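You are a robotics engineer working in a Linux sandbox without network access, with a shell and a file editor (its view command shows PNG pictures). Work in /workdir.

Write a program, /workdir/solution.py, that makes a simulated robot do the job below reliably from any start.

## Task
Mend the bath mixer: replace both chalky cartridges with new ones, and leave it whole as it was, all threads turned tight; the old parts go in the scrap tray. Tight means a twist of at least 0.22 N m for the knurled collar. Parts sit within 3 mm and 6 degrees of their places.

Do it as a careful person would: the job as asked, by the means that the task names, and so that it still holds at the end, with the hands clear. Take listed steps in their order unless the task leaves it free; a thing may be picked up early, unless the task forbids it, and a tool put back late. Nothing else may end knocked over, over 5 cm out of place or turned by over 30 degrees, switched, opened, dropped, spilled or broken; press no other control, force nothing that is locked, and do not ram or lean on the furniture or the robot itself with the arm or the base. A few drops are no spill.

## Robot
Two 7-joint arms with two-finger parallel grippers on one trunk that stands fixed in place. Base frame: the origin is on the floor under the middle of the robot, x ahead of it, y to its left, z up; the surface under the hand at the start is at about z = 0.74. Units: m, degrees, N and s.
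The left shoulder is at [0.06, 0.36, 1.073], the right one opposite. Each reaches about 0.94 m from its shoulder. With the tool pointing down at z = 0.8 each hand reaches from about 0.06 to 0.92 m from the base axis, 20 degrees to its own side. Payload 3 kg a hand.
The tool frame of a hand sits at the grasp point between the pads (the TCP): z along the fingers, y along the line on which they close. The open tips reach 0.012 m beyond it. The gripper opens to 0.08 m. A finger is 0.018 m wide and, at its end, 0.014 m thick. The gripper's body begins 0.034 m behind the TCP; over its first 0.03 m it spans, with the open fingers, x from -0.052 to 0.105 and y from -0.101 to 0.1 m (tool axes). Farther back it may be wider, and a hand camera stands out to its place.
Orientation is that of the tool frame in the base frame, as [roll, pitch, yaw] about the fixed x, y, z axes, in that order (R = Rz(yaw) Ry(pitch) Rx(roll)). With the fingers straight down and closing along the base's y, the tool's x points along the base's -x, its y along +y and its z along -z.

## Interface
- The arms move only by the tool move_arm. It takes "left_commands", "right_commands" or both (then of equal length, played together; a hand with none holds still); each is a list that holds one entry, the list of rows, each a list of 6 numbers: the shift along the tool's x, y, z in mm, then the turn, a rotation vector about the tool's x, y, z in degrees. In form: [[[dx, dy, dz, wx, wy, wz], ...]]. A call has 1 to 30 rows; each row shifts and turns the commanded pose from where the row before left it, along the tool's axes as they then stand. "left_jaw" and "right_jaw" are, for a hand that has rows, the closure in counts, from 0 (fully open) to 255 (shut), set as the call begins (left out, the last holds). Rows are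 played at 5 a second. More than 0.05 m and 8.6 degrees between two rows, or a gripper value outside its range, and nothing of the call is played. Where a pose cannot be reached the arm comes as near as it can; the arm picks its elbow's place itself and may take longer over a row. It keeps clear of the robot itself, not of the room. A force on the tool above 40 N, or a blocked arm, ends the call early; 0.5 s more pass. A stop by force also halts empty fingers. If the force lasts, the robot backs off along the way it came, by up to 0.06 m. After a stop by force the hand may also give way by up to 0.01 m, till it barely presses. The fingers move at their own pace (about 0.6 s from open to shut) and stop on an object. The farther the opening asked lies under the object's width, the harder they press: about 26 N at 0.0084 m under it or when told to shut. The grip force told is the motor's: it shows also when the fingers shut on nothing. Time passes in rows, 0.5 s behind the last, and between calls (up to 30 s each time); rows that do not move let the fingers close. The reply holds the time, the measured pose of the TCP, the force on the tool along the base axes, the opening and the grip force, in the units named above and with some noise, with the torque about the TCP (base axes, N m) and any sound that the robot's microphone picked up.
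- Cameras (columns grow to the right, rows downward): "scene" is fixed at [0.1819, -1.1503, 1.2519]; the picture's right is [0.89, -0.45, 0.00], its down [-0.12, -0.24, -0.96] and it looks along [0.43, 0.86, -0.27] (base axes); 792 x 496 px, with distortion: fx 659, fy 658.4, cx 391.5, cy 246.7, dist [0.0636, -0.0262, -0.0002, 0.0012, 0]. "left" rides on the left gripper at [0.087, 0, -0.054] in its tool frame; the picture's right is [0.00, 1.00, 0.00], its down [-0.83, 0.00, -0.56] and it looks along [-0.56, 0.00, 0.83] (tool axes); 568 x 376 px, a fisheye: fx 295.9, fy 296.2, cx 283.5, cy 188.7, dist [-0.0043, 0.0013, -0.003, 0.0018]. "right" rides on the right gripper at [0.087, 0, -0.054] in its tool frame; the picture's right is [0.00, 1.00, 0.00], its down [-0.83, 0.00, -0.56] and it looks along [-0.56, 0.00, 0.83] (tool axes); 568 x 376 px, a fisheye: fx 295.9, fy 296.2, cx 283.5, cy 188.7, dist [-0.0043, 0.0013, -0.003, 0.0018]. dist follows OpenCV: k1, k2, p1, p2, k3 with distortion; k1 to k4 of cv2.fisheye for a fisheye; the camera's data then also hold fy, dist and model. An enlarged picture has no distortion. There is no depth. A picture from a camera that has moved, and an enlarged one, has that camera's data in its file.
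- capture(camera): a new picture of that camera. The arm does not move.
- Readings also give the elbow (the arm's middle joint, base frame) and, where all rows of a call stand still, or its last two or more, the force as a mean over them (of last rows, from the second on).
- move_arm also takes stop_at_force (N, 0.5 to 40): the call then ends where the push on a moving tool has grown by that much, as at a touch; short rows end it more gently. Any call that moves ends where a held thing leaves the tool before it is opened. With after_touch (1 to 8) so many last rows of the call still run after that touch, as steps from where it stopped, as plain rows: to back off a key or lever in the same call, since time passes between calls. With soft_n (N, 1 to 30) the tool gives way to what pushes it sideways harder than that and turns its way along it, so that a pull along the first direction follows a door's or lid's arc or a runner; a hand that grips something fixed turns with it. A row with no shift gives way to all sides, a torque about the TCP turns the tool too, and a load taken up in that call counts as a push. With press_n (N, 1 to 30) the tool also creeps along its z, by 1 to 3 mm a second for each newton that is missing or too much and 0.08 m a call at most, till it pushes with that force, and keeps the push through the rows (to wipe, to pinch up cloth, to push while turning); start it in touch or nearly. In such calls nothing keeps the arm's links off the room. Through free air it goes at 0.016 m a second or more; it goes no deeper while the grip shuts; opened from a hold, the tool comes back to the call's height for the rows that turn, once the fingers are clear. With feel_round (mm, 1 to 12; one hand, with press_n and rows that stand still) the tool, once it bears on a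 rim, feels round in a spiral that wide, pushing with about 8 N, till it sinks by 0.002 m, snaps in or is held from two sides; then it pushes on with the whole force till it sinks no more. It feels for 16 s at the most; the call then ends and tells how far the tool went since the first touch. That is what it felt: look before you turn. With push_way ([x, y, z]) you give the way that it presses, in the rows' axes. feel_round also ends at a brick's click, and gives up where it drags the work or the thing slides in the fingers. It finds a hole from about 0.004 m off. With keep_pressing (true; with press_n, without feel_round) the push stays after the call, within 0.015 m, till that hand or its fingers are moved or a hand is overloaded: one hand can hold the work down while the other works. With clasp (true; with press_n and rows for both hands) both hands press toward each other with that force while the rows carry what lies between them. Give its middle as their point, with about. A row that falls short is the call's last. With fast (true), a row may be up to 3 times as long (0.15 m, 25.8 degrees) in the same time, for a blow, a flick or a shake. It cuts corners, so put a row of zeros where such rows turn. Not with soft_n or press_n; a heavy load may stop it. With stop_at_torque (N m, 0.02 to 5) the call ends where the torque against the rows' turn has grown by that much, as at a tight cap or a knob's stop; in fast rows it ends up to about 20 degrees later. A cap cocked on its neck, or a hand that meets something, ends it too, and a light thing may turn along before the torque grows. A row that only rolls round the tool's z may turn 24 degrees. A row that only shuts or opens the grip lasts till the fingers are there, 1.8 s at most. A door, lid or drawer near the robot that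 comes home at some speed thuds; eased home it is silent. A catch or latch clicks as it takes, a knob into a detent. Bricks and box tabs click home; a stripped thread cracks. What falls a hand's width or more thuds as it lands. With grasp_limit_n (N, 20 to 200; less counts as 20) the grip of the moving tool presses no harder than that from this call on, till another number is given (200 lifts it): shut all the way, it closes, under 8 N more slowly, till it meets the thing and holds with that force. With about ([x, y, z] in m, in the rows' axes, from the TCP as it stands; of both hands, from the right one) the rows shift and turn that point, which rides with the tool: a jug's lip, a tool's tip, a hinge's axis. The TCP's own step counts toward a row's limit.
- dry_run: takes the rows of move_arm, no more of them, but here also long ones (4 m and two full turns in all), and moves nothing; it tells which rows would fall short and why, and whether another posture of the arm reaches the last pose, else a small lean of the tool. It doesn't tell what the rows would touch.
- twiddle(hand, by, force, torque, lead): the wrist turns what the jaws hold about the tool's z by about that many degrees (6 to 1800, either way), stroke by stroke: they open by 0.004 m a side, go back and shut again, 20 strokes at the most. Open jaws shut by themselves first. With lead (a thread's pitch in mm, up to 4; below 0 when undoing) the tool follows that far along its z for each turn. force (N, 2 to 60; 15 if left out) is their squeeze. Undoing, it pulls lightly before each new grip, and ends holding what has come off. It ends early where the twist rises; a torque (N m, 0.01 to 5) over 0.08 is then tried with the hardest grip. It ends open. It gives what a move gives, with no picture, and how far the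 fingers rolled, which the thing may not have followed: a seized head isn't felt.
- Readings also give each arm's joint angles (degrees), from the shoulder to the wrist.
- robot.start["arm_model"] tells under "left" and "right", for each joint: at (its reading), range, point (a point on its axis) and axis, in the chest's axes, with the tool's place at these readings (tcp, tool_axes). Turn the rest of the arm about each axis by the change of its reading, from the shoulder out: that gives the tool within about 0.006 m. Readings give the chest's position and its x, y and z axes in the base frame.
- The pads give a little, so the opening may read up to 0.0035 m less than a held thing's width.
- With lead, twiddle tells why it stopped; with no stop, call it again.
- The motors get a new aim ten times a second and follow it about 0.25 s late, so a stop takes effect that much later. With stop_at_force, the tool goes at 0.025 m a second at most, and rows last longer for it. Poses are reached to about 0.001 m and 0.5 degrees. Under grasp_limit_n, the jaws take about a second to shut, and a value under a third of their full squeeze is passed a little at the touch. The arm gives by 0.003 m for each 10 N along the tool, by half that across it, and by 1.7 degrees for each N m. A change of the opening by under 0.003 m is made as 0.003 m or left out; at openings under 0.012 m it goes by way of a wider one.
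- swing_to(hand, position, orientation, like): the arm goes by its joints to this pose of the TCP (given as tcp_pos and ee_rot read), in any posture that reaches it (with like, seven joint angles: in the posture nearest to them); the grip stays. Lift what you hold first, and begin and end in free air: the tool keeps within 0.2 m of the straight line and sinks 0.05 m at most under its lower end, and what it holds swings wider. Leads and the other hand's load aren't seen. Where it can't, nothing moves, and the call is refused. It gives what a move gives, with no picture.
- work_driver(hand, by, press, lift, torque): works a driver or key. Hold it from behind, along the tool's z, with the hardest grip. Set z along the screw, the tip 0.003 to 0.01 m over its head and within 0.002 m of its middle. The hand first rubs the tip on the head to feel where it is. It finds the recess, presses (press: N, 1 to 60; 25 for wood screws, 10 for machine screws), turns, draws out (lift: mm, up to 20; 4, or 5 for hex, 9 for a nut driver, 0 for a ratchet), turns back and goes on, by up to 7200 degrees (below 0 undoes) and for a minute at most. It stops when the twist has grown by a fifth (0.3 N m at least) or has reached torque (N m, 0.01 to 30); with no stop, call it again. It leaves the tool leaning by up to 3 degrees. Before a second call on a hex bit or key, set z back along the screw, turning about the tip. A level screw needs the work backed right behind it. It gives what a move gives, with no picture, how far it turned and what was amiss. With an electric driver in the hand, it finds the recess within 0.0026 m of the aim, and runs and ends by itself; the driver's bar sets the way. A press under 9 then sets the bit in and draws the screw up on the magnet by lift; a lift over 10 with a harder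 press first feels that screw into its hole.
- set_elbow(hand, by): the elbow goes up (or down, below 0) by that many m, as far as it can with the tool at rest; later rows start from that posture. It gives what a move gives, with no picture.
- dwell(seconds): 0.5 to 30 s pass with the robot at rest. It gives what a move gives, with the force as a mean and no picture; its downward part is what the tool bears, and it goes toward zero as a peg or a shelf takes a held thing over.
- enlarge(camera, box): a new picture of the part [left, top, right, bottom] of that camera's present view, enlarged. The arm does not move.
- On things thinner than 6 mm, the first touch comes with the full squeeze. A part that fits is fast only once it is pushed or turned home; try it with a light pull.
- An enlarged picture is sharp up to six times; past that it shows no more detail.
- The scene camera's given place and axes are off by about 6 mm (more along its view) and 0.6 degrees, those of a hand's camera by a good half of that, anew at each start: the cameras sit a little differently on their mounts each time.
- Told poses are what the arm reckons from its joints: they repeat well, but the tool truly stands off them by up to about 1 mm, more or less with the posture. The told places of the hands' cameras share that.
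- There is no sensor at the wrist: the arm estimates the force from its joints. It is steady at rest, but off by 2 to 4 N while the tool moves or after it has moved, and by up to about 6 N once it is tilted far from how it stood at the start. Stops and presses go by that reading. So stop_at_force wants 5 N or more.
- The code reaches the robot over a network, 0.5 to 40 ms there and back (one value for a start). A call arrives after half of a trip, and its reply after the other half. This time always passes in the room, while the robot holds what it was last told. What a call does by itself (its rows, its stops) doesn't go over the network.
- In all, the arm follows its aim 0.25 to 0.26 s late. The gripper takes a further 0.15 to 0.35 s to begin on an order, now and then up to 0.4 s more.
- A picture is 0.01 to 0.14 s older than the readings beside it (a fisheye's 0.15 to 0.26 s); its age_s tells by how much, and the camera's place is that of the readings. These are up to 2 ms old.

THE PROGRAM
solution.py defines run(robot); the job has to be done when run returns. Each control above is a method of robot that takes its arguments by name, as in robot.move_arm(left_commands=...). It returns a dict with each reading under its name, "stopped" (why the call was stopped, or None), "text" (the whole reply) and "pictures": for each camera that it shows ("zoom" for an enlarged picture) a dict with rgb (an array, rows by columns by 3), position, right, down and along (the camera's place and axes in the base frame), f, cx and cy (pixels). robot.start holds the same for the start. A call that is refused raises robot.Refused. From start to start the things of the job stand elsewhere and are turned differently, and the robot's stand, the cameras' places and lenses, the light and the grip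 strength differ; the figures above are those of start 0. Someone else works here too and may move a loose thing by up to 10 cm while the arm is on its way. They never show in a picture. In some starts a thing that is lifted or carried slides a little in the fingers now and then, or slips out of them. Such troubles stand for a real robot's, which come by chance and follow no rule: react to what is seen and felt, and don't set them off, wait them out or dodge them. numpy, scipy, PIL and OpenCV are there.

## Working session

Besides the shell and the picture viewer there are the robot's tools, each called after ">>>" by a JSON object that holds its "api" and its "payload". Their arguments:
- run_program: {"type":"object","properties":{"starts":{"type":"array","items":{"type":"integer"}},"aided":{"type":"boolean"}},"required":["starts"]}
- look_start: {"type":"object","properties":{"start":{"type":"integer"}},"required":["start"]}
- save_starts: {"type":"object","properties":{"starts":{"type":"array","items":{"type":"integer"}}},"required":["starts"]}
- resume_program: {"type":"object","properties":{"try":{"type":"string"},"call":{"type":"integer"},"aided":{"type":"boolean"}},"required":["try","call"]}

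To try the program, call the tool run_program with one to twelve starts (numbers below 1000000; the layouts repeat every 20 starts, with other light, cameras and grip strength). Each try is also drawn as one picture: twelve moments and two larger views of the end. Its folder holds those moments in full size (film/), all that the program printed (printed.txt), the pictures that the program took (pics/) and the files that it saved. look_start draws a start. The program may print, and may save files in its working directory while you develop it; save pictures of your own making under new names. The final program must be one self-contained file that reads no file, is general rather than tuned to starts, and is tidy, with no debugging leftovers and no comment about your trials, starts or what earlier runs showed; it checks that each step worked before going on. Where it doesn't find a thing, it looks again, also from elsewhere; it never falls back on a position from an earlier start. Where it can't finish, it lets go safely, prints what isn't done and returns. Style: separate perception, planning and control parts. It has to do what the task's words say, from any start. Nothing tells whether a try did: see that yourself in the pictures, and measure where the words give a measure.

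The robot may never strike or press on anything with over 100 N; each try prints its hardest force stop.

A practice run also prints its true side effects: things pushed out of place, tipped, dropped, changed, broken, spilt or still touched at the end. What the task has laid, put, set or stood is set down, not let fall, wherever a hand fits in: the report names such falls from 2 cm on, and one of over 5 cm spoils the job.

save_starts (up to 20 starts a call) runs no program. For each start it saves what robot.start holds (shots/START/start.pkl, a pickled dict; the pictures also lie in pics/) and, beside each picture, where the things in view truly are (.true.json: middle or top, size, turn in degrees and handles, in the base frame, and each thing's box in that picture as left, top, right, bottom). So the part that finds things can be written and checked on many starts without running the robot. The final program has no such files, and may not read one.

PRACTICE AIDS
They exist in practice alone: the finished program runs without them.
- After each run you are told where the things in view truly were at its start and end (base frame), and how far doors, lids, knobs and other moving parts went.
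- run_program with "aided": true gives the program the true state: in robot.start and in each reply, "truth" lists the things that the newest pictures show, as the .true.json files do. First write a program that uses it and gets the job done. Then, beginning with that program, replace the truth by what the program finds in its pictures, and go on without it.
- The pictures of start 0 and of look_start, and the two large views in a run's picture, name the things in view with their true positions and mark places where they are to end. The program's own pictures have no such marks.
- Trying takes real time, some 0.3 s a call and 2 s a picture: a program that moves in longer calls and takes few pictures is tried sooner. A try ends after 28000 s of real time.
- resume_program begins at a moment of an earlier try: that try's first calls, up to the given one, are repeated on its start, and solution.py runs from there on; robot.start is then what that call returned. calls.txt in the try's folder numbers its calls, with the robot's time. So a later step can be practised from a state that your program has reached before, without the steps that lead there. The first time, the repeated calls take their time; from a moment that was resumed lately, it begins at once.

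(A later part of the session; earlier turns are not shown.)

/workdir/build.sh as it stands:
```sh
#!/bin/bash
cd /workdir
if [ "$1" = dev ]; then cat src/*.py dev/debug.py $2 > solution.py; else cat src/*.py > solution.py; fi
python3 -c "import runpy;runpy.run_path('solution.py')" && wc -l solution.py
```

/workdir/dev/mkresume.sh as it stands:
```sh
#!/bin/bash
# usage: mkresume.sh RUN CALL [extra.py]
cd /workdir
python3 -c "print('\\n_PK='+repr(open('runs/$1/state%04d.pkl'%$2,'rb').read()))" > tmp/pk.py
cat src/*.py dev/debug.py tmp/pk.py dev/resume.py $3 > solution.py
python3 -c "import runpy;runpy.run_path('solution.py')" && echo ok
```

```bash
cd /workdir && cat dev/debug.py dev/resume.py dev/log.sh; cat /tmp/ed.py; ls runs/029_start4 | head -50; ls exp dev
```

```text
# ---------------- development add-on ----------------
import time as _time, os as _os, pickle as _pickle
np.set_printoptions(precision=4, suppress=True, linewidth=170)
_T0=_time.time(); _state={'n':0,'t':0,'truth':[],'calls':0,'k':0}
_print=print
def _log(*a):
    with open('log.txt','a') as f: _print(f"[{_state['calls']} t{_state['t']:.0f}]",*a,file=f)
def print(*a):
    _log('PRINT',*a)
    if not a[0].startswith('Trying'): _print(a[0][:160])
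class _Robot:
    def __init__(s,r): s._r=r; s.start=r.start; s.Refused=r.Refused
    def __getattr__(s,name):
        f=getattr(s._r,name)
        def call(**kw):
            rep=f(**kw); _state['calls']+=1; _state['t']=rep.get('t',_state['t'])
            if rep.get('truth'): _state['truth']=rep['truth']
            extra=[l.replace('the force on the tool changed by as much as was asked; the commanded pose now lies on the row\'s line, as far along as the tool got','force') for l in rep['text'].split('\n') if not l.startswith(("left_","right_","chest","t:","stops so far")) and "joints allow" not in l]
            if name in('move_arm','twiddle'):
                side=kw.get('hand') or ('left' if 'left_commands' in kw else 'right')
                opts={k:v for k,v in kw.items() if not k.endswith('commands') and k not in('push_way','hand')}
                if rep['stopped'] or extra or name=='twiddle' or set(opts)-{side+'_jaw'} or _VERBOSE:
                    _log('  ',name,side,opts,'p',rep[side+'_tcp_pos'],rep[side+'_ee_rot'],'F',rep[side+'_ft_force'],'T',rep[side+'_wrist_torque'],'w',rep[side+'_gripper_width'],'g',rep[side+'_gripper_force'],'STOP' if rep['stopped'] else '',extra)
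            if name=='dry_run' and 'short' in rep['text']: _log('   dry',rep['text'][:150])
            return rep
        return call
_VERBOSE=False
_fit=fit
def fit(view,solids,guesses,reach,doubt,blockers=(),pivot=None):
    t=_time.process_time(); s=_fit(view,solids,guesses,reach,doubt,blockers,pivot)
    import sys; who=sys._getframe(1); thing=who.f_locals.get('thing') or who.f_locals.get('part') or who.f_locals.get('tap')
    g=min(guesses,key=lambda g:np.abs(g-s.place).sum()); _state['k']+=1
    mid=s.place[:3,3] if thing is None else apply(s.place,UP*thing.kind.height/2)
    tr=[x for x in _state['truth'] if 'centre' in x and np.linalg.norm(np.array(x['centre'])-mid)<0.012] if thing is not None and thing.kind is not PILLARS else []
    err=min([(mid-np.array(x['centre']))*1000 for x in tr],key=np.linalg.norm).round(1) if tr else ''
    _log(f"  fit{_state['k']}",who.f_code.co_name,getattr(thing,'name',''),f"sup {s.support:.2f}",s.place[:3,3],f"tilt {angle_between(s.place[:3,2],UP):.1f} yaw {heading(s.place[:3,0]):.0f} moved",((s.place[:3,3]-g[:3,3])*1000).round(1),'err',err,f"{_time.process_time()-t:.1f}s")
    im=view.rgb.copy(); o=Outline(view,Body(solids,s.place),blockers,spacing=5)
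    for u in o.pixels: cv2.circle(im,(int(round(u[0]*16)),int(round(u[1]*16))),10,(0,255,0) if s.good else (255,0,0),-1,cv2.LINE_AA,4)
    cv2.putText(im,f"{_state['k']} {who.f_code.co_name} {getattr(thing,'name','')} {s.support:.2f}",(3,14),0,0.5,(255,0,255),1,cv2.LINE_AA)
    cv2.imwrite(f"fit{_state['k']:03d}.jpg",im[...,::-1],[cv2.IMWRITE_JPEG_QUALITY,85])
    return s
def _trace(cls,name,after=None):
    f=getattr(cls,name)
    def g(self,*a,**k):
        names=[getattr(x,'name',None) or getattr(x,'side',None) for x in a]
        _log(name,[n for n in names if n]); r=f(self,*a,**k)
        if after: after(self,a,r)
        return r
    setattr(cls,name,g)
def _yl(hand,tool):
    y,l=hand.reach.split(tool); return f"{hand.side} {tool[:3,3]} yaw {y:.0f} lean {np.linalg.norm(l):.0f}"
_trace(Job,'plan',lambda s,a,r:_log('   ->',_yl(r.hand,r.tool),r.grasp and r.grasp.height,round(r.opening,3),r.drag))
for _n in ('measure_tap','pick','stand','fit_on','tighten','release','find_again','inspect','regrip','hand_over','lay_down','drag'): _trace(Job,_n)
_trace(Sight,'take_stock',lambda s,a,r:_log('   lost',[t.name for t in s.world.things if t.lost],'strays',[b.place[:2,3] for b in s.world.strays],'leaflet',s.world.leaflet is not None))
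_trace(Camera,'calibrate',lambda s,a,r:_log('   mount',s.mount[:3,3]*1000,Rotation.from_matrix(s.mount[:3,:3]).as_rotvec(degrees=True),'tap',r,'res',[((apply(v.told@s.mount@inverse(v.place)@p,UP*0.09)-UP*0.09-r)*1000).round(1).tolist() for v,p in a[0]]))
def _save(job):
    w=job.world; idx=lambda t: None if t is None else t.side if isinstance(t,Hand) else w.things.index(t)
    d={'things':[(t.local,t.lost,t.rested,idx(t.holder)) for t in w.things],'taps':[(t.handle_turn,t.tight,idx(t.new)) for t in w.taps],
       'mixer':w.mixer,'leaflet':w.leaflet,'cams':[(h.camera.mount,h.camera.table_tone) for h in job.hands],
       'start':{k:({s:{a:(np.zeros((*b.shape[:2],0),np.uint8) if a=='rgb' else b) for a,b in p.items()} for s,p in v.items()} if k=='pictures' else v) for k,v in job.robot.start.items() if k!='truth'}}
    _pickle.dump(d,open(f"state{_state['calls']:04d}.pkl",'wb'))
def _saving(name):
    f=getattr(Job,name)
    def g(self,*a): _save(self); return f(self,*a)
    setattr(Job,name,g)
for _n in ('advance','find_again','tighten'): _saving(_n)
_run=run
def run(robot):
    _run(_Robot(robot)); _log('end cpu',_time.process_time(),'real',_time.time()-_T0,'rss',__import__('resource').getrusage(0).ru_maxrss/1024)

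_init=Job.__init__
def _restore(self,robot):
    d=_pickle.loads(_PK); now=robot.start; robot.start=d['start']; _init(self,robot); w=self.world
    for h,(m,t) in zip(self.hands,d['cams']): h.camera.mount,h.camera.table_tone=m,t; h.read(robot.dwell(seconds=0.5))
    get=lambda i: None if i is None else self.hands[i=='right'] if isinstance(i,str) else w.things[i]
    for t,(l,lost,r,i) in zip(w.things,d['things']): t.local,t.lost,t.rested,t.holder=l,lost,r,get(i)
    for t,(a,b,i) in zip(w.taps,d['taps']): t.handle_turn,t.tight,t.new=a,b,get(i)
    w.mixer,w.leaflet=d['mixer'],d['leaflet']
Job.__init__=_restore
#!/bin/bash
# usage: log.sh run from to
cut -c1-${4:-250} /workdir/runs/$1/log.txt | grep -v "fit_tap\|calibrate\|  mount\|   dry\|take_stock" | awk -v a=${2:-0} -v b=${3:-99999} '{n=substr($1,2)+0; if(n>=a&&n<=b) print}'
def sub(path, old, new, count=1):
    s=open(path).read()
    assert s.count(old)>=1, (path, old)
    open(path,'w').write(s.replace(old,new,count))
def between(path, a, b, new):
    s=open(path).read()
    i=s.index(a); j=s.index(b,i) if b else len(s)
    open(path,'w').write(s[:i]+new+s[j:])
calls.txt
film
film.png
fit001.jpg
fit002.jpg
fit003.jpg
fit004.jpg
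fit005.jpg
fit006.jpg
fit007.jpg
fit008.jpg
fit009.jpg
fit010.jpg
fit011.jpg
fit012.jpg
fit013.jpg
fit014.jpg
fit015.jpg
fit016.jpg
fit017.jpg
fit018.jpg
fit019.jpg
fit020.jpg
fit021.jpg
fit022.jpg
fit023.jpg
fit024.jpg
fit025.jpg
fit026.jpg
fit027.jpg
fit028.jpg
fit029.jpg
fit030.jpg
fit031.jpg
fit032.jpg
fit033.jpg
fit034.jpg
fit035.jpg
fit036.jpg
fit037.jpg
fit038.jpg
fit039.jpg
fit040.jpg
fit041.jpg
fit042.jpg
fit043.jpg
fit044.jpg
fit045.jpg
fit046.jpg
fit047.jpg
dev:
adjust.py
debug.py
devlib.py
fallen.py
fitdims.py
kin.py
lib0.py
log.sh
mkresume.sh
mont.py
off.py
resume.py
stats.py

exp:
drops.py
hand1.py
posture.py
probe.py
```

```bash
cd /workdir && cp -r src src_bak_030 && grep "PRINT\|hand_over\|lay_down\|\] drag" runs/029_start4/log.txt | head -40; ls runs/029_start4/state*; dev/mkresume.sh 029_start4 274
```

```text
[116 t184] PRINT Trying again, as the cold handle slipped out.
[274 t660] PRINT Trying again, as the old cold cartridge slipped out.
[296 t686] PRINT Trying again, as no hand finds a way to move the old cold cartridge.
[638 t1566] PRINT Trying again, as no hand finds a way to move the old cold cartridge.
[718 t1776] PRINT Trying again, as no hand finds a way to move the old cold cartridge.
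[865 t2143] PRINT Trying again, as no hand finds a way to move the old cold cartridge.
[1245 t3100] PRINT Taking stock, as the old cold cartridge is nowhere to be seen.
[1592 t4048] PRINT Trying again, as no hand finds a way to move the old cold cartridge.
[1918 t4963] drag ['old cold cartridge']
[1953 t5042] drag ['old cold cartridge']
[1988 t5123] hand_over ['right', 'old cold cartridge', 'left']
[1988 t5123] lay_down ['right', 'old cold cartridge']
[1997 t5146] PRINT Trying again, as the old cold cartridge is not where it was put.
[2014 t5174] hand_over ['right', 'old cold cartridge', 'left']
[2436 t6057] PRINT Trying again, as the right hand fell short.
[2449 t6086] PRINT Trying again, as the fingers missed the cold handle.
[2457 t6100] PRINT Trying again, as the cold handle has gone.
[2530 t6232] PRINT The mixer is mended.
runs/029_start4/state0105.pkl
runs/029_start4/state0116.pkl
runs/029_start4/state0129.pkl
runs/029_start4/state0157.pkl
runs/029_start4/state0204.pkl
runs/029_start4/state0265.pkl
runs/029_start4/state0274.pkl
runs/029_start4/state0296.pkl
runs/029_start4/state0638.pkl
runs/029_start4/state0718.pkl
runs/029_start4/state0865.pkl
runs/029_start4/state1245.pkl
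runs/029_start4/state1592.pkl
runs/029_start4/state1915.pkl
runs/029_start4/state1934.pkl
runs/029_start4/state1952.pkl
runs/029_start4/state1970.pkl
runs/029_start4/state1976.pkl
runs/029_start4/state1997.pkl
runs/029_start4/state2003.pkl
runs/029_start4/state2027.pkl
runs/029_start4/state2046.pkl
runs/029_start4/state2080.pkl
runs/029_start4/state2107.pkl
runs/029_start4/state2162.pkl
runs/029_start4/state2216.pkl
runs/029_start4/state2260.pkl
runs/029_start4/state2304.pkl
runs/029_start4/state2355.pkl
runs/029_start4/state2386.pkl
runs/029_start4/state2428.pkl
runs/029_start4/state2436.pkl
runs/029_start4/state2449.pkl
runs/029_start4/state2457.pkl
runs/029_start4/state2466.pkl
ok
```

>>> {"api": "resume_program", "payload": {"try": "029_start4", "call": 274, "aided": true}}

```text
start 4: the program ran to its end; ended at 1670 s after 538 calls; force stops 0; side effects: none; picture: runs/030_start4/film.png
truly, at the start (base frame, m): brass cartridge middle [0.795, 0.141, 0.772], turned 57.0 degrees; hot tap handle middle [0.73, 0.145, 0.863], turned -90.0 degrees; brass cartridge middle [0.602, 0.247, 0.772], turned -115.0 degrees; cold tap handle middle [0.73, -0.005, 0.863], turned -90.0 degrees; knurled collar middle [0.73, 0.145, 0.821], turned -90.0 degrees; knurled collar middle [0.73, -0.005, 0.821], turned -90.0 degrees; chalky cartridge middle [0.73, 0.145, 0.832], turned -90.0 degrees; chalky cartridge middle [0.73, -0.005, 0.832], turned -90.0 degrees; scrap tray top [0.735, -0.216, 0.744], turned -75.0 degrees; scrap tray middle [0.735, -0.216, 0.752], turned -75.0 degrees; spares block middle [0.74, 0.34, 0.749], turned -90.0 degrees; leaflet middle [0.955, 0.17, 0.873], turned -94.0 degrees
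truly, at the end (base frame, m): brass cartridge middle [0.73, -0.005, 0.832], turned 29.0 degrees; hot tap handle middle [0.73, 0.145, 0.862], turned -90.0 degrees; brass cartridge middle [0.729, 0.145, 0.832], turned -115.0 degrees; cold tap handle middle [0.73, -0.005, 0.862], turned -90.0 degrees; knurled collar middle [0.73, 0.145, 0.821], turned -41.0 degrees; knurled collar middle [0.73, -0.005, 0.821], turned -95.0 degrees; chalky cartridge middle [0.713, -0.222, 0.776], turned -121.0 degrees; chalky cartridge middle [0.758, -0.212, 0.776], turned -90.0 degrees; scrap tray top [0.735, -0.216, 0.744], turned -75.0 degrees
The mixer is mended.
```

```bash
cd /workdir && dev/log.sh 030_start4 0 70 260
```

```text
[2 t662] find_again ['old cold cartridge']
[10 t670]   fit2 check_on_tap old cold cartridge sup 0.18 [ 0.7308 -0.005   0.7969] tilt 0.8 yaw 0 moved [  0.    0.2 -13.1] err  0.3s
[10 t670]   fit3 check_on_tap old cold cartridge sup 0.65 [ 0.7264 -0.0046  0.8227] tilt 42.7 yaw 0 moved [-4.3  0.6 12.7] err [0.1 0.4 2.2] 3.1s
[10 t670] plan ['old cold cartridge']
[11 t670]    -> right [ 0.7553 -0.0045  0.8539] yaw 0 lean 0 0.0425 0.042 None
[11 t670] pick ['old cold cartridge']
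[14 t678]   fit5 check_on_tap old cold cartridge sup 0.21 [ 0.7301 -0.0043  0.8167] tilt 0.8 yaw 0 moved [-0.3  0.5 -5.6] err  0.5s
[14 t678]   fit6 check_on_tap old cold cartridge sup 0.70 [ 0.7261 -0.0045  0.8221] tilt 42.6 yaw 0 moved [-4.3  0.3 -0.1] err [-0.2  0.3  1.7] 3.7s
[16 t688]    move_arm right {'stop_at_force': 9} p [0.755, -0.0059, 0.8532] [-179.9, -0.1, 179.9] F [1.1, -0.6, 1.8] T [-0.01, 0.05, -0.03] w 0.0416 g 0.1  []
[21 t693]   fit7 check_grip old cold cartridge sup 0.59 [ 0.726  -0.0044  0.8358] tilt 43.2 yaw 0 moved [-0.1 -0.3  0.6] err [-0.1 -0.2  1.1] 0.5s
[26 t703]   fit8 check_grip old cold cartridge sup 0.66 [ 0.4802 -0.2595  0.7775] tilt 0.2 yaw 0 moved [ 0.9  0.2 -0.2] err [0.1 0.5 1.5] 0.5s
[27 t703]    lost [] strays [] leaflet True
[27 t703] stand ['right', 'old cold cartridge']
[33 t710]   fit9 check_grip old cold cartridge sup 0.66 [ 0.4801 -0.2605  0.741 ] tilt 0.3 yaw 0 moved [-0.4 -0.1 -0.1] err [0.2 0.5 1. ] 0.6s
[33 t710] release ['right', 'old cold cartridge']
[37 t715]   fit10 check old cold cartridge sup 0.67 [ 0.4798 -0.2603  0.741 ] tilt 0.1 yaw -0 moved [-0.3  0.2  1. ] err [-0.2  0.7  1. ] 0.5s
[37 t715] plan ['old cold cartridge']
[41 t725]    -> right [ 0.4798 -0.2603  0.7825] yaw 0 lean 0 0.0425 0.042 None
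[41 t725] pick ['old cold cartridge']
[44 t730]    lost [] strays [] leaflet True
[46 t732]   fit11 check old cold cartridge sup 0.73 [ 0.4804 -0.2606  0.7414] tilt 0.1 yaw -0 moved [ 0.6 -0.3  1.4] err [0.3 0.4 1.4] 0.6s
[48 t738]    move_arm right {'stop_at_force': 9} p [0.481, -0.2605, 0.7822] [-179.9, -0.1, -179.8] F [0.2, -1.3, 0.7] T [0.02, 0.14, -0.01] w 0.042 g 0.1  []
[51 t742]   fit12 check_grip old cold cartridge sup 0.72 [ 0.4799 -0.2609  0.7613] tilt 0.5 yaw -0 moved [ 0.3 -0.7  1.5] err [-0.1  0.4  1.3] 0.6s
[56 t749]   fit13 check_grip old cold cartridge sup 0.71 [ 0.758  -0.2127  0.7818] tilt 0.0 yaw -0 moved [-0.2 -0.5  0.1] err [-0.   0.3  1.8] 0.6s
[57 t749]    lost [] strays [array([ 0.868 , -0.0492])] leaflet True
[58 t749]   fit14 check scrap tray sup 0.92 [ 0.736  -0.2156  0.7401] tilt 0.4 yaw 105 moved [1.6 3.5 0.1] err [1.  0.5 0.6] 0.5s
[58 t749] stand ['right', 'old cold cartridge', 'scrap tray']
[64 t756]   fit15 check_grip old cold cartridge sup 0.75 [ 0.7577 -0.2121  0.7455] tilt 0.1 yaw -0 moved [ 0.4 -0.5 -0.1] err [ 0.7 -0.1  1.5] 0.5s
[64 t756] release ['right', 'old cold cartridge', 'scrap tray']
[68 t761]   fit16 check old cold cartridge sup 0.74 [ 0.7575 -0.2123  0.7456] tilt 0.2 yaw -0 moved [-0.2 -0.2  1.6] err [ 0.4 -0.3  1.6] 0.6s
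[68 t761] plan ['old hot cartridge']
[69 t761]    -> right [0.7307 0.1449 0.8425] yaw 30 lean 20 0.0425 0.042 None
[69 t761] pick ['old hot cartridge']
```

```bash
cd /workdir && ./build.sh dev && df -h /workdir | tail -1 && du -sh runs
```

```text
2216 solution.py
/dev/vda        252G  4.0G   78G   5% /
2.5G	runs
```

>>> {"api": "run_program", "payload": {"starts": [20,21,23,26,27,28], "aided": true}}

```text
start 20: the program ran to its end; ended at 1452 s after 690 calls; force stops 0; side effects: none; picture: runs/031_start20/film.png
truly, at the start (base frame, m): brass cartridge middle [0.798, 0.093, 0.772], turned -29.0 degrees; hot tap handle middle [0.73, 0.045, 0.863], turned -90.0 degrees; brass cartridge middle [0.69, 0.336, 0.772], turned 35.0 degrees; cold tap handle middle [0.73, -0.105, 0.863], turned -90.0 degrees; knurled collar middle [0.73, 0.045, 0.821], turned -90.0 degrees; knurled collar middle [0.73, -0.105, 0.821], turned -90.0 degrees; chalky cartridge middle [0.73, 0.045, 0.832], turned -90.0 degrees; chalky cartridge middle [0.73, -0.105, 0.832], turned -90.0 degrees; scrap tray top [0.853, -0.303, 0.744], turned -62.0 degrees; scrap tray middle [0.853, -0.303, 0.752], turned -62.0 degrees; spares block middle [0.74, 0.24, 0.749], turned -90.0 degrees
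truly, at the end (base frame, m): brass cartridge middle [0.73, -0.105, 0.832], turned -47.0 degrees; hot tap handle middle [0.73, 0.045, 0.862], turned -90.0 degrees; brass cartridge middle [0.73, 0.046, 0.832], turned 34.0 degrees; cold tap handle middle [0.73, -0.104, 0.862], turned -90.0 degrees; knurled collar middle [0.73, 0.045, 0.821], turned -34.0 degrees; knurled collar middle [0.73, -0.105, 0.821], turned -159.0 degrees; chalky cartridge middle [0.82, -0.294, 0.776], turned -120.0 degrees; chalky cartridge middle [0.844, -0.322, 0.776], turned -75.0 degrees; scrap tray top [0.853, -0.304, 0.744], turned -61.0 degrees
The mixer is mended.

start 21: the program ran to its end; ended at 1578 s after 768 calls; force stops 0; side effects: none; picture: runs/031_start21/film.png
truly, at the start (base frame, m): brass cartridge middle [0.608, 0.287, 0.772], turned -14.0 degrees; hot tap handle middle [0.68, 0.145, 0.863], turned -90.0 degrees; brass cartridge middle [0.661, 0.44, 0.772], turned 134.0 degrees; cold tap handle middle [0.68, -0.005, 0.863], turned -90.0 degrees; knurled collar middle [0.68, 0.145, 0.821], turned -90.0 degrees; knurled collar middle [0.68, -0.005, 0.821], turned -90.0 degrees; chalky cartridge middle [0.68, 0.145, 0.832], turned -90.0 degrees; chalky cartridge middle [0.68, -0.005, 0.832], turned -90.0 degrees; scrap tray top [0.553, -0.214, 0.744], turned -120.0 degrees; spares block middle [0.69, 0.34, 0.749], turned -90.0 degrees
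truly, at the end (base frame, m): brass cartridge middle [0.68, -0.005, 0.832], turned -12.0 degrees; hot tap handle middle [0.68, 0.144, 0.862], turned -90.0 degrees; brass cartridge middle [0.68, 0.144, 0.832], turned 133.0 degrees; cold tap handle middle [0.68, -0.006, 0.862], turned -90.0 degrees; knurled collar middle [0.68, 0.145, 0.821], turned -140.0 degrees; knurled collar middle [0.68, -0.005, 0.821], turned -110.0 degrees; chalky cartridge middle [0.568, -0.191, 0.776], turned -45.0 degrees; chalky cartridge middle [0.54, -0.239, 0.776], turned -45.0 degrees; scrap tray top [0.554, -0.214, 0.744], turned -120.0 degrees; scrap tray middle [0.554, -0.214, 0.752], turned -120.0 degrees; spares block middle [0.69, 0.34, 0.749], turned -90.0 degrees
The mixer is mended.

start 23: the program ran to its end; ended at 1700 s after 750 calls; force stops 0; side effects: none; picture: runs/031_start23/film.png
truly, at the start (base frame, m): brass cartridge middle [0.714, 0.154, 0.772], turned 75.0 degrees; hot tap handle middle [0.68, 0.045, 0.863], turned -90.0 degrees; brass cartridge middle [0.559, 0.096, 0.772], turned -28.0 degrees; cold tap handle middle [0.68, -0.105, 0.863], turned -90.0 degrees; knurled collar middle [0.68, 0.045, 0.821], turned -90.0 degrees; knurled collar middle [0.68, -0.105, 0.821], turned -90.0 degrees; chalky cartridge middle [0.68, 0.045, 0.832], turned -90.0 degrees; chalky cartridge middle [0.68, -0.105, 0.832], turned -90.0 degrees; scrap tray top [0.563, -0.213, 0.744], turned -70.0 degrees; scrap tray middle [0.563, -0.213, 0.752], turned -70.0 degrees; spares block middle [0.69, 0.24, 0.749], turned -90.0 degrees; leaflet middle [0.947, 0.011, 0.873], turned -106.0 degrees
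truly, at the end (base frame, m): brass cartridge middle [0.68, 0.045, 0.832], turned 58.0 degrees; hot tap handle middle [0.68, 0.045, 0.862], turned -90.0 degrees; brass cartridge middle [0.68, -0.105, 0.832], turned -29.0 degrees; cold tap handle middle [0.68, -0.105, 0.862], turned -90.0 degrees; knurled collar middle [0.68, 0.045, 0.821], turned 112.0 degrees; knurled collar middle [0.68, -0.105, 0.821], turned -105.0 degrees; chalky cartridge middle [0.541, -0.222, 0.776], turned -95.0 degrees; chalky cartridge middle [0.59, -0.206, 0.776], turned -89.0 degrees; scrap tray top [0.564, -0.213, 0.744], turned -70.0 degrees; scrap tray middle [0.564, -0.213, 0.752], turned -70.0 degrees
The mixer is mended.

start 26: the program ran to its end; ended at 1553 s after 778 calls; force stops 0; side effects: none; picture: runs/031_start26/film.png
truly, at the start (base frame, m): brass cartridge middle [0.782, 0.05, 0.772], turned -161.0 degrees; hot tap handle middle [0.68, 0.095, 0.863], turned -90.0 degrees; brass cartridge middle [0.819, 0.361, 0.772], turned 152.0 degrees; cold tap handle middle [0.68, -0.055, 0.863], turned -90.0 degrees; knurled collar middle [0.68, 0.095, 0.821], turned -90.0 degrees; knurled collar middle [0.68, -0.055, 0.821], turned -90.0 degrees; chalky cartridge middle [0.68, 0.095, 0.832], turned -90.0 degrees; chalky cartridge middle [0.68, -0.055, 0.832], turned -90.0 degrees; scrap tray top [0.709, -0.294, 0.744], turned -56.0 degrees; spares block middle [0.69, 0.29, 0.749], turned -90.0 degrees
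truly, at the end (base frame, m): brass cartridge middle [0.68, -0.055, 0.832], turned -163.0 degrees; hot tap handle middle [0.68, 0.095, 0.862], turned -90.0 degrees; brass cartridge middle [0.68, 0.095, 0.832], turned 151.0 degrees; cold tap handle middle [0.68, -0.055, 0.862], turned -90.0 degrees; knurled collar middle [0.68, 0.095, 0.821], turned 160.0 degrees; knurled collar middle [0.68, -0.055, 0.821], turned -172.0 degrees; chalky cartridge middle [0.696, -0.275, 0.776], turned -135.0 degrees; chalky cartridge middle [0.723, -0.317, 0.776], turned -135.0 degrees; scrap tray top [0.709, -0.294, 0.744], turned -56.0 degrees; spares block middle [0.69, 0.29, 0.749], turned -90.0 degrees
The mixer is mended.

start 27: the program ran to its end; ended at 1410 s after 685 calls; force stops 0; side effects: none; picture: runs/031_start27/film.png
truly, at the start (base frame, m): brass cartridge middle [0.78, 0.091, 0.772], turned 80.0 degrees; hot tap handle middle [0.68, 0.195, 0.863], turned -90.0 degrees; brass cartridge middle [0.574, 0.156, 0.772], turned 94.0 degrees; cold tap handle middle [0.68, 0.045, 0.863], turned -90.0 degrees; knurled collar middle [0.68, 0.195, 0.821], turned -90.0 degrees; knurled collar middle [0.68, 0.045, 0.821], turned -90.0 degrees; chalky cartridge middle [0.68, 0.195, 0.832], turned -90.0 degrees; chalky cartridge middle [0.68, 0.045, 0.832], turned -90.0 degrees; scrap tray top [0.609, -0.093, 0.744], turned -96.0 degrees; scrap tray middle [0.609, -0.093, 0.752], turned -96.0 degrees; spares block middle [0.69, 0.39, 0.749], turned -90.0 degrees
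truly, at the end (base frame, m): brass cartridge middle [0.68, 0.046, 0.832], turned 96.0 degrees; hot tap handle middle [0.68, 0.195, 0.862], turned -90.0 degrees; brass cartridge middle [0.68, 0.195, 0.832], turned 139.0 degrees; cold tap handle middle [0.68, 0.045, 0.862], turned -90.0 degrees; knurled collar middle [0.68, 0.195, 0.821], turned -53.0 degrees; knurled collar middle [0.68, 0.045, 0.821], turned -47.0 degrees; chalky cartridge middle [0.587, -0.091, 0.776], turned -90.0 degrees; chalky cartridge middle [0.631, -0.1, 0.776], turned -90.0 degrees; scrap tray top [0.609, -0.093, 0.744], turned -96.0 degrees; spares block middle [0.69, 0.39, 0.749], turned -90.0 degrees
The mixer is mended.

start 28: the program ran to its end; ended at 1434 s after 681 calls; force stops 0; side effects: none; picture: runs/031_start28/film.png
truly, at the start (base frame, m): brass cartridge middle [0.788, 0.329, 0.772], turned -139.0 degrees; hot tap handle middle [0.68, 0.095, 0.863], turned -90.0 degrees; brass cartridge middle [0.567, 0.133, 0.772], turned 142.0 degrees; cold tap handle middle [0.68, -0.055, 0.863], turned -90.0 degrees; knurled collar middle [0.68, 0.095, 0.821], turned -90.0 degrees; knurled collar middle [0.68, -0.055, 0.821], turned -90.0 degrees; chalky cartridge middle [0.68, 0.095, 0.832], turned -90.0 degrees; chalky cartridge middle [0.68, -0.055, 0.832], turned -90.0 degrees; scrap tray top [0.619, -0.312, 0.744], turned -96.0 degrees; scrap tray middle [0.619, -0.312, 0.752], turned -96.0 degrees
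truly, at the end (base frame, m): brass cartridge middle [0.68, 0.095, 0.832], turned -139.0 degrees; hot tap handle middle [0.68, 0.095, 0.862], turned -90.0 degrees; brass cartridge middle [0.68, -0.054, 0.832], turned 172.0 degrees; cold tap handle middle [0.68, -0.055, 0.862], turned -90.0 degrees; knurled collar middle [0.68, 0.095, 0.821], turned 126.0 degrees; knurled collar middle [0.68, -0.055, 0.821], turned -62.0 degrees; chalky cartridge middle [0.595, -0.31, 0.776], turned -89.0 degrees; chalky cartridge middle [0.642, -0.322, 0.776], turned -89.0 degrees; scrap tray top [0.62, -0.312, 0.744], turned -95.0 degrees; scrap tray middle [0.62, -0.312, 0.752], turned -95.0 degrees; spares block middle [0.69, 0.29, 0.749], turned -90.0 degrees
The mixer is mended.
```

```bash
cd /workdir; for s in 20 21 23 26 27 28; do echo "== $s"; grep "PRINT\|hand_over\|lay_down\|\] drag\|STOP" runs/031_start$s/log.txt | cut -c1-240; done
```

```text
== 20
[165 t349]    twiddle left {'by': -360, 'force': 40, 'lead': -2.0, 'torque': 1.5} p [0.7295, 0.0452, 0.8446] [-179.2, 0.8, -88.5] F [0.8, -0.4, -0.4] T [0.22, -0.08, -0.11] w 0.0396 g 28.7 STOP ['fingers rolled: -150.0', 'strokes: 2', 'stop
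[219 t541]    twiddle right {'by': -360, 'force': 40, 'lead': -2.0, 'torque': 1.5} p [0.7303, -0.1057, 0.8453] [-178.0, -0.6, 50.6] F [-0.6, 0.1, -1.4] T [0.07, 0.05, -0.06] w 0.0396 g 29.2 STOP ['fingers rolled: -170.0', 'strokes: 2', 'sto
[468 t982]    twiddle right {'by': 360, 'force': 30, 'lead': 2.0, 'torque': 0.308} p [0.73, -0.1047, 0.8328] [-179.9, 0.6, -138.4] F [1.0, -0.8, -0.4] T [0.1, 0.28, 0.07] w 0.0605 g 0.0 STOP ['fingers rolled: 8.0', 'strokes: 2', 'stopped: t
[474 t1016]    twiddle right {'by': 360, 'force': 30, 'lead': 2.0, 'torque': 0.308} p [0.7299, -0.105, 0.8339] [180.0, 0.2, -115.7] F [-0.2, -1.1, -1.2] T [0.15, 0.04, 0.18] w 0.0594 g 0.0 STOP ['fingers rolled: 141.0', 'strokes: 4', 'stopp
[484 t1041]    twiddle right {'by': 360, 'force': 30, 'lead': 2.0, 'torque': 0.308} p [0.7296, -0.1051, 0.8337] [-180.0, 0.2, -145.1] F [0.4, -0.7, 0.8] T [0.16, 0.16, 0.06] w 0.0605 g 0.1 STOP ['fingers rolled: 2.0', 'strokes: 2', 'stopped
[563 t1245]    twiddle left {'by': 360, 'force': 30, 'lead': 2.0, 'torque': 0.308} p [0.7301, 0.046, 0.8329] [-178.8, 0.2, 103.2] F [1.4, -1.0, 0.8] T [0.3, -0.15, 0.04] w 0.0605 g 0.1 STOP ['fingers rolled: 11.0', 'strokes: 2', 'stopped: t
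[569 t1266]    twiddle left {'by': 360, 'force': 30, 'lead': 2.0, 'torque': 0.308} p [0.73, 0.0453, 0.8332] [-179.3, 0.8, 66.8] F [0.6, -1.8, 0.6] T [0.29, -0.04, 0.07] w 0.0598 g 0.0 STOP ['fingers rolled: 20.0', 'strokes: 2', 'stopped: th
[579 t1290]    twiddle left {'by': 360, 'force': 30, 'lead': 2.0, 'torque': 0.308} p [0.7309, 0.0457, 0.8325] [-180.0, 1.0, 41.4] F [1.1, -0.5, 0.7] T [0.19, -0.14, -0.13] w 0.0605 g 0.1 STOP ['fingers rolled: 1.0', 'strokes: 2', 'stopped: 
[690 t1452] PRINT The mixer is mended.
== 21
[171 t372]    twiddle left {'by': -360, 'force': 40, 'lead': -2.0, 'torque': 1.5} p [0.6793, 0.1436, 0.8461] [-179.0, 0.9, -69.1] F [-0.1, 0.8, -2.1] T [0.0, 0.07, -0.11] w 0.0394 g 25.2 STOP ['fingers rolled: -350.0', 'strokes: 3', 'stoppe
[227 t556]    twiddle right {'by': -360, 'force': 40, 'lead': -2.0, 'torque': 1.5} p [0.6801, -0.0043, 0.8452] [179.9, 0.7, 65.8] F [-0.6, 0.8, -2.0] T [0.0, -0.17, -0.07] w 0.0384 g 25.1 STOP ['fingers rolled: -230.0', 'strokes: 2', 'stopp
[482 t1007]    twiddle right {'by': 360, 'force': 30, 'lead': 2.0, 'torque': 0.308} p [0.6806, -0.0053, 0.834] [178.1, -0.7, 178.3] F [1.2, -0.6, 0.6] T [0.13, -0.05, -0.03] w 0.0604 g 0.0 STOP ['fingers rolled: 1.0', 'strokes: 2', 'stopped
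[490 t1029]    twiddle right {'by': 360, 'force': 30, 'lead': 2.0, 'torque': 0.308} p [0.6804, -0.0054, 0.834] [178.6, -1.5, 143.7] F [1.0, -0.7, 1.1] T [0.19, -0.05, -0.07] w 0.0604 g 0.1 STOP ['fingers rolled: 18.0', 'strokes: 2', 'stoppe
[500 t1052]    twiddle right {'by': 360, 'force': 30, 'lead': 2.0, 'torque': 0.308} p [0.6799, -0.0045, 0.8334] [-180.0, -2.1, 114.3] F [0.9, 0.8, -0.5] T [0.11, 0.01, -0.1] w 0.0604 g 0.2 STOP ['fingers rolled: 2.0', 'strokes: 2', 'stopped
[521 t1084]    move_arm left {} p [0.5195, 0.3006, 0.7986] [-179.7, 0.1, 180.0] F [-1.3, 2.3, 1.4] T [-0.26, 0.27, 0.09] w 0.0135 g 0.1 STOP ['stopped in row 5 (left hand): the held thing left the tool; the commanded pose is now the measure
[521 t1084] PRINT Trying again, as the hot collar slipped out.
[556 t1151]    move_arm left {} p [0.5079, 0.3108, 0.8051] [179.9, -20.0, 117.2] F [-1.7, -0.5, -0.6] T [-0.01, 0.02, -0.21] w 0.0283 g 0.1 STOP ['stopped in row 2 (left hand): the held thing left the tool; the commanded pose is now the mea
[556 t1151] PRINT Trying again, as the hot collar slipped out.
[579 t1183] hand_over ['left', 'hot collar', 'right']
[649 t1397]    twiddle left {'by': 360, 'force': 30, 'lead': 2.0, 'torque': 0.308} p [0.6798, 0.1448, 0.833] [179.6, -0.1, 147.1] F [-0.4, 0.7, 0.6] T [-0.11, 0.19, 0.18] w 0.0604 g 0.1 STOP ['fingers rolled: 17.0', 'strokes: 2', 'stopped: 
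[659 t1420]    twiddle left {'by': 360, 'force': 30, 'lead': 2.0, 'torque': 0.308} p [0.6791, 0.1455, 0.8332] [180.0, -0.2, 128.7] F [-0.5, -0.2, 0.3] T [-0.03, -0.09, 0.16] w 0.0606 g 0.1 STOP ['fingers rolled: 2.0', 'strokes: 2', 'stopped
[768 t1578] PRINT The mixer is mended.
== 23
[224 t585]    twiddle right {'by': -360, 'force': 40, 'lead': -2.0, 'torque': 1.5} p [0.68, -0.1051, 0.8468] [179.6, -0.7, 61.1] F [1.8, 1.0, -1.8] T [0.13, 0.14, -0.17] w 0.0391 g 43.4 STOP ['fingers rolled: -240.0', 'strokes: 2', 'stopped
[479 t1047]    twiddle right {'by': 360, 'force': 30, 'lead': 2.0, 'torque': 0.308} p [0.681, -0.1046, 0.8341] [178.4, -0.1, -143.9] F [2.1, -0.9, -0.2] T [0.11, 0.14, -0.04] w 0.0595 g 0.0 STOP ['fingers rolled: 1.0', 'strokes: 2', 'stoppe
[489 t1072]    twiddle right {'by': 360, 'force': 30, 'lead': 2.0, 'torque': 0.308} p [0.6797, -0.1047, 0.8348] [178.4, -0.9, 179.9] F [2.3, -0.1, -0.2] T [0.1, 0.0, -0.03] w 0.0605 g 0.1 STOP ['fingers rolled: 21.0', 'strokes: 2', 'stopped
[498 t1109]    twiddle right {'by': 360, 'force': 30, 'lead': 2.0, 'torque': 0.308} p [0.6798, -0.1061, 0.8351] [179.2, 0.6, -118.7] F [2.4, -1.5, 1.0] T [0.33, 0.09, -0.08] w 0.0605 g 0.1 STOP ['fingers rolled: 93.0', 'strokes: 4', 'stoppe
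[508 t1145]    twiddle right {'by': 360, 'force': 30, 'lead': 2.0, 'torque': 0.308} p [0.6806, -0.1045, 0.8342] [179.9, -0.9, 146.6] F [1.3, -1.4, -0.4] T [0.24, 0.08, -0.06] w 0.0609 g 0.0 STOP ['fingers rolled: 75.0', 'strokes: 4', 'stopp
[513 t1168]    twiddle right {'by': 360, 'force': 30, 'lead': 2.0, 'torque': 0.308} p [0.68, -0.1041, 0.8347] [180.0, -1.0, 144.0] F [1.5, -1.2, 0.2] T [0.27, 0.13, -0.05] w 0.0602 g 0.1 STOP ['fingers rolled: 42.0', 'strokes: 2', 'stopped:
[522 t1191]    twiddle right {'by': 360, 'force': 30, 'lead': 2.0, 'torque': 0.308} p [0.6802, -0.1041, 0.8348] [-178.9, -1.0, 119.5] F [1.2, -0.2, 2.4] T [0.1, -0.06, 0.01] w 0.0605 g 0.1 STOP ['fingers rolled: 1.0', 'strokes: 2', 'stopped
[605 t1398]    twiddle left {'by': 360, 'force': 30, 'lead': 2.0, 'torque': 0.308} p [0.6799, 0.0457, 0.8328] [179.7, 0.1, -19.3] F [-2.9, -0.5, -1.9] T [-0.01, -0.23, 0.02] w 0.0585 g 0.0 STOP ['fingers rolled: 1.0', 'strokes: 2', 'stopped
[612 t1430]    twiddle left {'by': 360, 'force': 30, 'lead': 2.0, 'torque': 0.308} p [0.6802, 0.0461, 0.8324] [-179.2, 0.2, 129.1] F [-2.4, 0.2, -0.3] T [-0.16, -0.32, -0.01] w 0.0605 g 0.0 STOP ['fingers rolled: 18.0', 'strokes: 2', 'stopp
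[617 t1452]    twiddle left {'by': 360, 'force': 30, 'lead': 2.0, 'torque': 0.308} p [0.6807, 0.0459, 0.8326] [-179.9, 0.7, 4.6] F [-2.9, -1.1, 0.2] T [0.04, -0.27, -0.16] w 0.0609 g 0.0 STOP ['fingers rolled: 83.0', 'strokes: 3', 'stopped:
[623 t1506]    twiddle left {'by': 360, 'force': 30, 'lead': 2.0, 'torque': 0.308} p [0.6796, 0.047, 0.8336] [-180.0, 0.0, 117.0] F [-2.2, 0.1, -1.3] T [-0.08, -0.27, -0.03] w 0.0605 g 0.0 STOP ['fingers rolled: 231.0', 'strokes: 6', 'stopp
[629 t1526]    twiddle left {'by': 360, 'force': 30, 'lead': 2.0, 'torque': 0.308} p [0.6803, 0.0453, 0.8327] [180.0, 0.2, 96.6] F [-1.4, -0.8, 0.3] T [-0.05, -0.19, -0.04] w 0.0595 g 0.0 STOP ['fingers rolled: 1.0', 'strokes: 2', 'stopped:
[750 t1700] PRINT The mixer is mended.
== 26
[163 t346]    twiddle left {'by': -360, 'force': 40, 'lead': -2.0, 'torque': 1.5} p [0.6804, 0.0955, 0.8449] [178.8, -0.4, -79.0] F [-0.4, -1.3, -1.2] T [0.19, -0.02, -0.25] w 0.0395 g 33.3 STOP ['fingers rolled: -160.0', 'strokes: 2', 'sto
[217 t540]    twiddle right {'by': -360, 'force': 40, 'lead': -2.0, 'torque': 1.5} p [0.6812, -0.0543, 0.8448] [-179.4, 0.6, 56.5] F [-0.7, 1.9, -1.1] T [-0.21, 0.02, 0.15] w 0.0381 g 32.8 STOP ['fingers rolled: -160.0', 'strokes: 2', 'stop
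[466 t976]    twiddle right {'by': 360, 'force': 30, 'lead': 2.0, 'torque': 0.308} p [0.6799, -0.0557, 0.8345] [178.5, -1.1, -122.8] F [0.5, 0.5, -0.3] T [-0.19, 0.02, 0.24] w 0.0605 g 0.1 STOP ['fingers rolled: 9.0', 'strokes: 2', 'stopped
[472 t996]    twiddle right {'by': 360, 'force': 30, 'lead': 2.0, 'torque': 0.308} p [0.6803, -0.0547, 0.8335] [179.9, -1.6, -157.0] F [-0.4, -0.1, -0.2] T [-0.09, 0.04, 0.16] w 0.0605 g 0.0 STOP ['fingers rolled: 18.0', 'strokes: 2', 'stop
[482 t1022]    twiddle right {'by': 360, 'force': 30, 'lead': 2.0, 'torque': 0.308} p [0.6809, -0.0546, 0.8329] [-179.4, -1.5, 172.6] F [-1.8, -1.4, -0.8] T [0.09, -0.14, 0.17] w 0.0605 g 0.0 STOP ['fingers rolled: 1.0', 'strokes: 2', 'stop
[504 t1058]    move_arm left {} p [0.6191, 0.0844, 0.8423] [-180.0, -0.1, 180.0] F [0.0, 0.3, 0.0] T [-0.05, -0.23, -0.22] w 0.0042 g 0.0 STOP ['stopped in row 12 (left hand): the held thing left the tool; the commanded pose is now the meas
[504 t1058] PRINT Trying again, as the hot collar slipped out.
[541 t1111] PRINT Trying again, as the hot collar is not where it was put.
[563 t1143]    move_arm left {} p [0.4812, 0.0002, 0.7974] [-179.9, -0.1, 179.9] F [-1.0, 1.0, -1.5] T [-0.03, -0.24, -0.03] w 0.0294 g 0.1 STOP ['stopped in row 2 (left hand): the held thing left the tool; the commanded pose is now the mea
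[563 t1143] PRINT Trying again, as the hot collar slipped out.
[618 t1212]    move_arm left {'press_n': 8, 'feel_round': 3} p [0.6798, 0.095, 0.8378] [-179.5, 6.9, -178.7] F [-0.4, 0.4, 0.1] T [0.06, -0.21, 0.01] w 0.0385 g 31.9 STOP ['the left tool went since the first touch: [-0.001, 0.0005, -0.0104]
[648 t1340]    twiddle left {'by': 360, 'force': 30, 'lead': 2.0, 'torque': 0.308} p [0.6805, 0.095, 0.8333] [179.8, 0.2, -31.1] F [0.0, -0.4, -0.6] T [0.11, 0.01, -0.03] w 0.0605 g 0.0 STOP ['fingers rolled: 2.0', 'strokes: 2', 'stopped: t
[653 t1368]    twiddle left {'by': 360, 'force': 30, 'lead': 2.0, 'torque': 0.308} p [0.6802, 0.095, 0.8332] [180.0, -0.2, 113.3] F [0.0, -0.2, 0.3] T [0.01, -0.29, -0.05] w 0.0605 g 0.1 STOP ['fingers rolled: 21.0', 'strokes: 2', 'stopped:
[658 t1386]    twiddle left {'by': 360, 'force': 30, 'lead': 2.0, 'torque': 0.308} p [0.68, 0.0954, 0.8334] [179.3, 0.0, 97.0] F [-0.9, -1.8, -0.9] T [0.22, -0.34, -0.17] w 0.0605 g 0.1 STOP ['fingers rolled: 2.0', 'strokes: 2', 'stopped: t
[778 t1553] PRINT The mixer is mended.
== 27
[199 t404]    twiddle left {'by': -360, 'force': 40, 'lead': -2.0, 'torque': 1.5} p [0.6799, 0.1945, 0.8445] [-179.8, 0.7, -64.1] F [1.9, 1.1, -1.5] T [-0.14, 0.2, 0.25] w 0.0384 g 37.4 STOP ['fingers rolled: -160.0', 'strokes: 2', 'stopped
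[256 t598]    twiddle left {'by': -360, 'force': 40, 'lead': -2.0, 'torque': 1.5} p [0.6802, 0.0451, 0.8438] [179.6, 0.7, -83.9] F [1.4, 1.5, -2.8] T [-0.15, 0.06, 0.23] w 0.0384 g 37.7 STOP ['fingers rolled: -140.0', 'strokes: 2', 'stopped
[497 t1017]    twiddle left {'by': 360, 'force': 30, 'lead': 2.0, 'torque': 0.308} p [0.6799, 0.0455, 0.8326] [179.8, -0.3, -31.7] F [-0.3, 1.9, 1.1] T [-0.18, -0.05, 0.12] w 0.0603 g 0.0 STOP ['fingers rolled: 12.0', 'strokes: 2', 'stopped
[503 t1047]    twiddle left {'by': 360, 'force': 30, 'lead': 2.0, 'torque': 0.308} p [0.6801, 0.045, 0.8324] [-179.9, 0.2, 117.5] F [-0.7, 1.3, -0.2] T [-0.19, -0.11, 0.26] w 0.0603 g 0.1 STOP ['fingers rolled: 1.0', 'strokes: 2', 'stopped:
[573 t1233]    twiddle left {'by': 360, 'force': 30, 'lead': 2.0, 'torque': 0.308} p [0.6804, 0.1954, 0.8331] [-179.8, 0.6, -4.8] F [1.1, 1.3, -0.5] T [-0.19, 0.09, 0.08] w 0.0584 g 0.2 STOP ['fingers rolled: 2.0', 'strokes: 2', 'stopped: t
[578 t1262]    twiddle left {'by': 360, 'force': 30, 'lead': 2.0, 'torque': 0.308} p [0.68, 0.1956, 0.8334] [-179.8, -0.5, 139.7] F [0.4, 2.8, -0.4] T [-0.25, -0.04, 0.06] w 0.0595 g 0.0 STOP ['fingers rolled: 12.0', 'strokes: 2', 'stopped:
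[685 t1410] PRINT The mixer is mended.
== 28
[477 t1026]    twiddle right {'by': 360, 'force': 30, 'lead': 2.0, 'torque': 0.308} p [0.6809, -0.0544, 0.8337] [-179.2, 1.3, -134.4] F [1.0, 0.4, 0.6] T [-0.11, 0.03, -0.02] w 0.0583 g 0.0 STOP ['fingers rolled: 11.0', 'strokes: 2', 'stopp
[482 t1045]    twiddle right {'by': 360, 'force': 30, 'lead': 2.0, 'torque': 0.308} p [0.6808, -0.0548, 0.8334] [-179.8, 1.7, -166.4] F [1.1, 0.9, -0.5] T [-0.08, -0.05, 0.04] w 0.0604 g 0.0 STOP ['fingers rolled: 17.0', 'strokes: 2', 'stop
[492 t1069]    twiddle right {'by': 360, 'force': 30, 'lead': 2.0, 'torque': 0.308} p [0.6808, -0.055, 0.8335] [-179.9, 1.6, 162.4] F [0.3, -0.5, 0.4] T [-0.01, 0.04, 0.05] w 0.0604 g 0.0 STOP ['fingers rolled: 1.0', 'strokes: 2', 'stopped:
[558 t1250]    twiddle left {'by': 360, 'force': 30, 'lead': 2.0, 'torque': 0.308} p [0.6804, 0.0949, 0.8324] [-179.9, 0.3, -6.9] F [1.2, -0.1, -0.2] T [-0.06, 0.02, 0.05] w 0.0583 g 0.2 STOP ['fingers rolled: 2.0', 'strokes: 2', 'stopped: 
[567 t1272]    twiddle left {'by': 360, 'force': 30, 'lead': 2.0, 'torque': 0.308} p [0.6806, 0.0945, 0.8336] [180.0, 0.3, -23.0] F [0.3, 0.3, -0.6] T [-0.14, -0.08, 0.13] w 0.0604 g 0.0 STOP ['fingers rolled: 1.0', 'strokes: 2', 'stopped: 
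[681 t1434] PRINT The mixer is mended.
```

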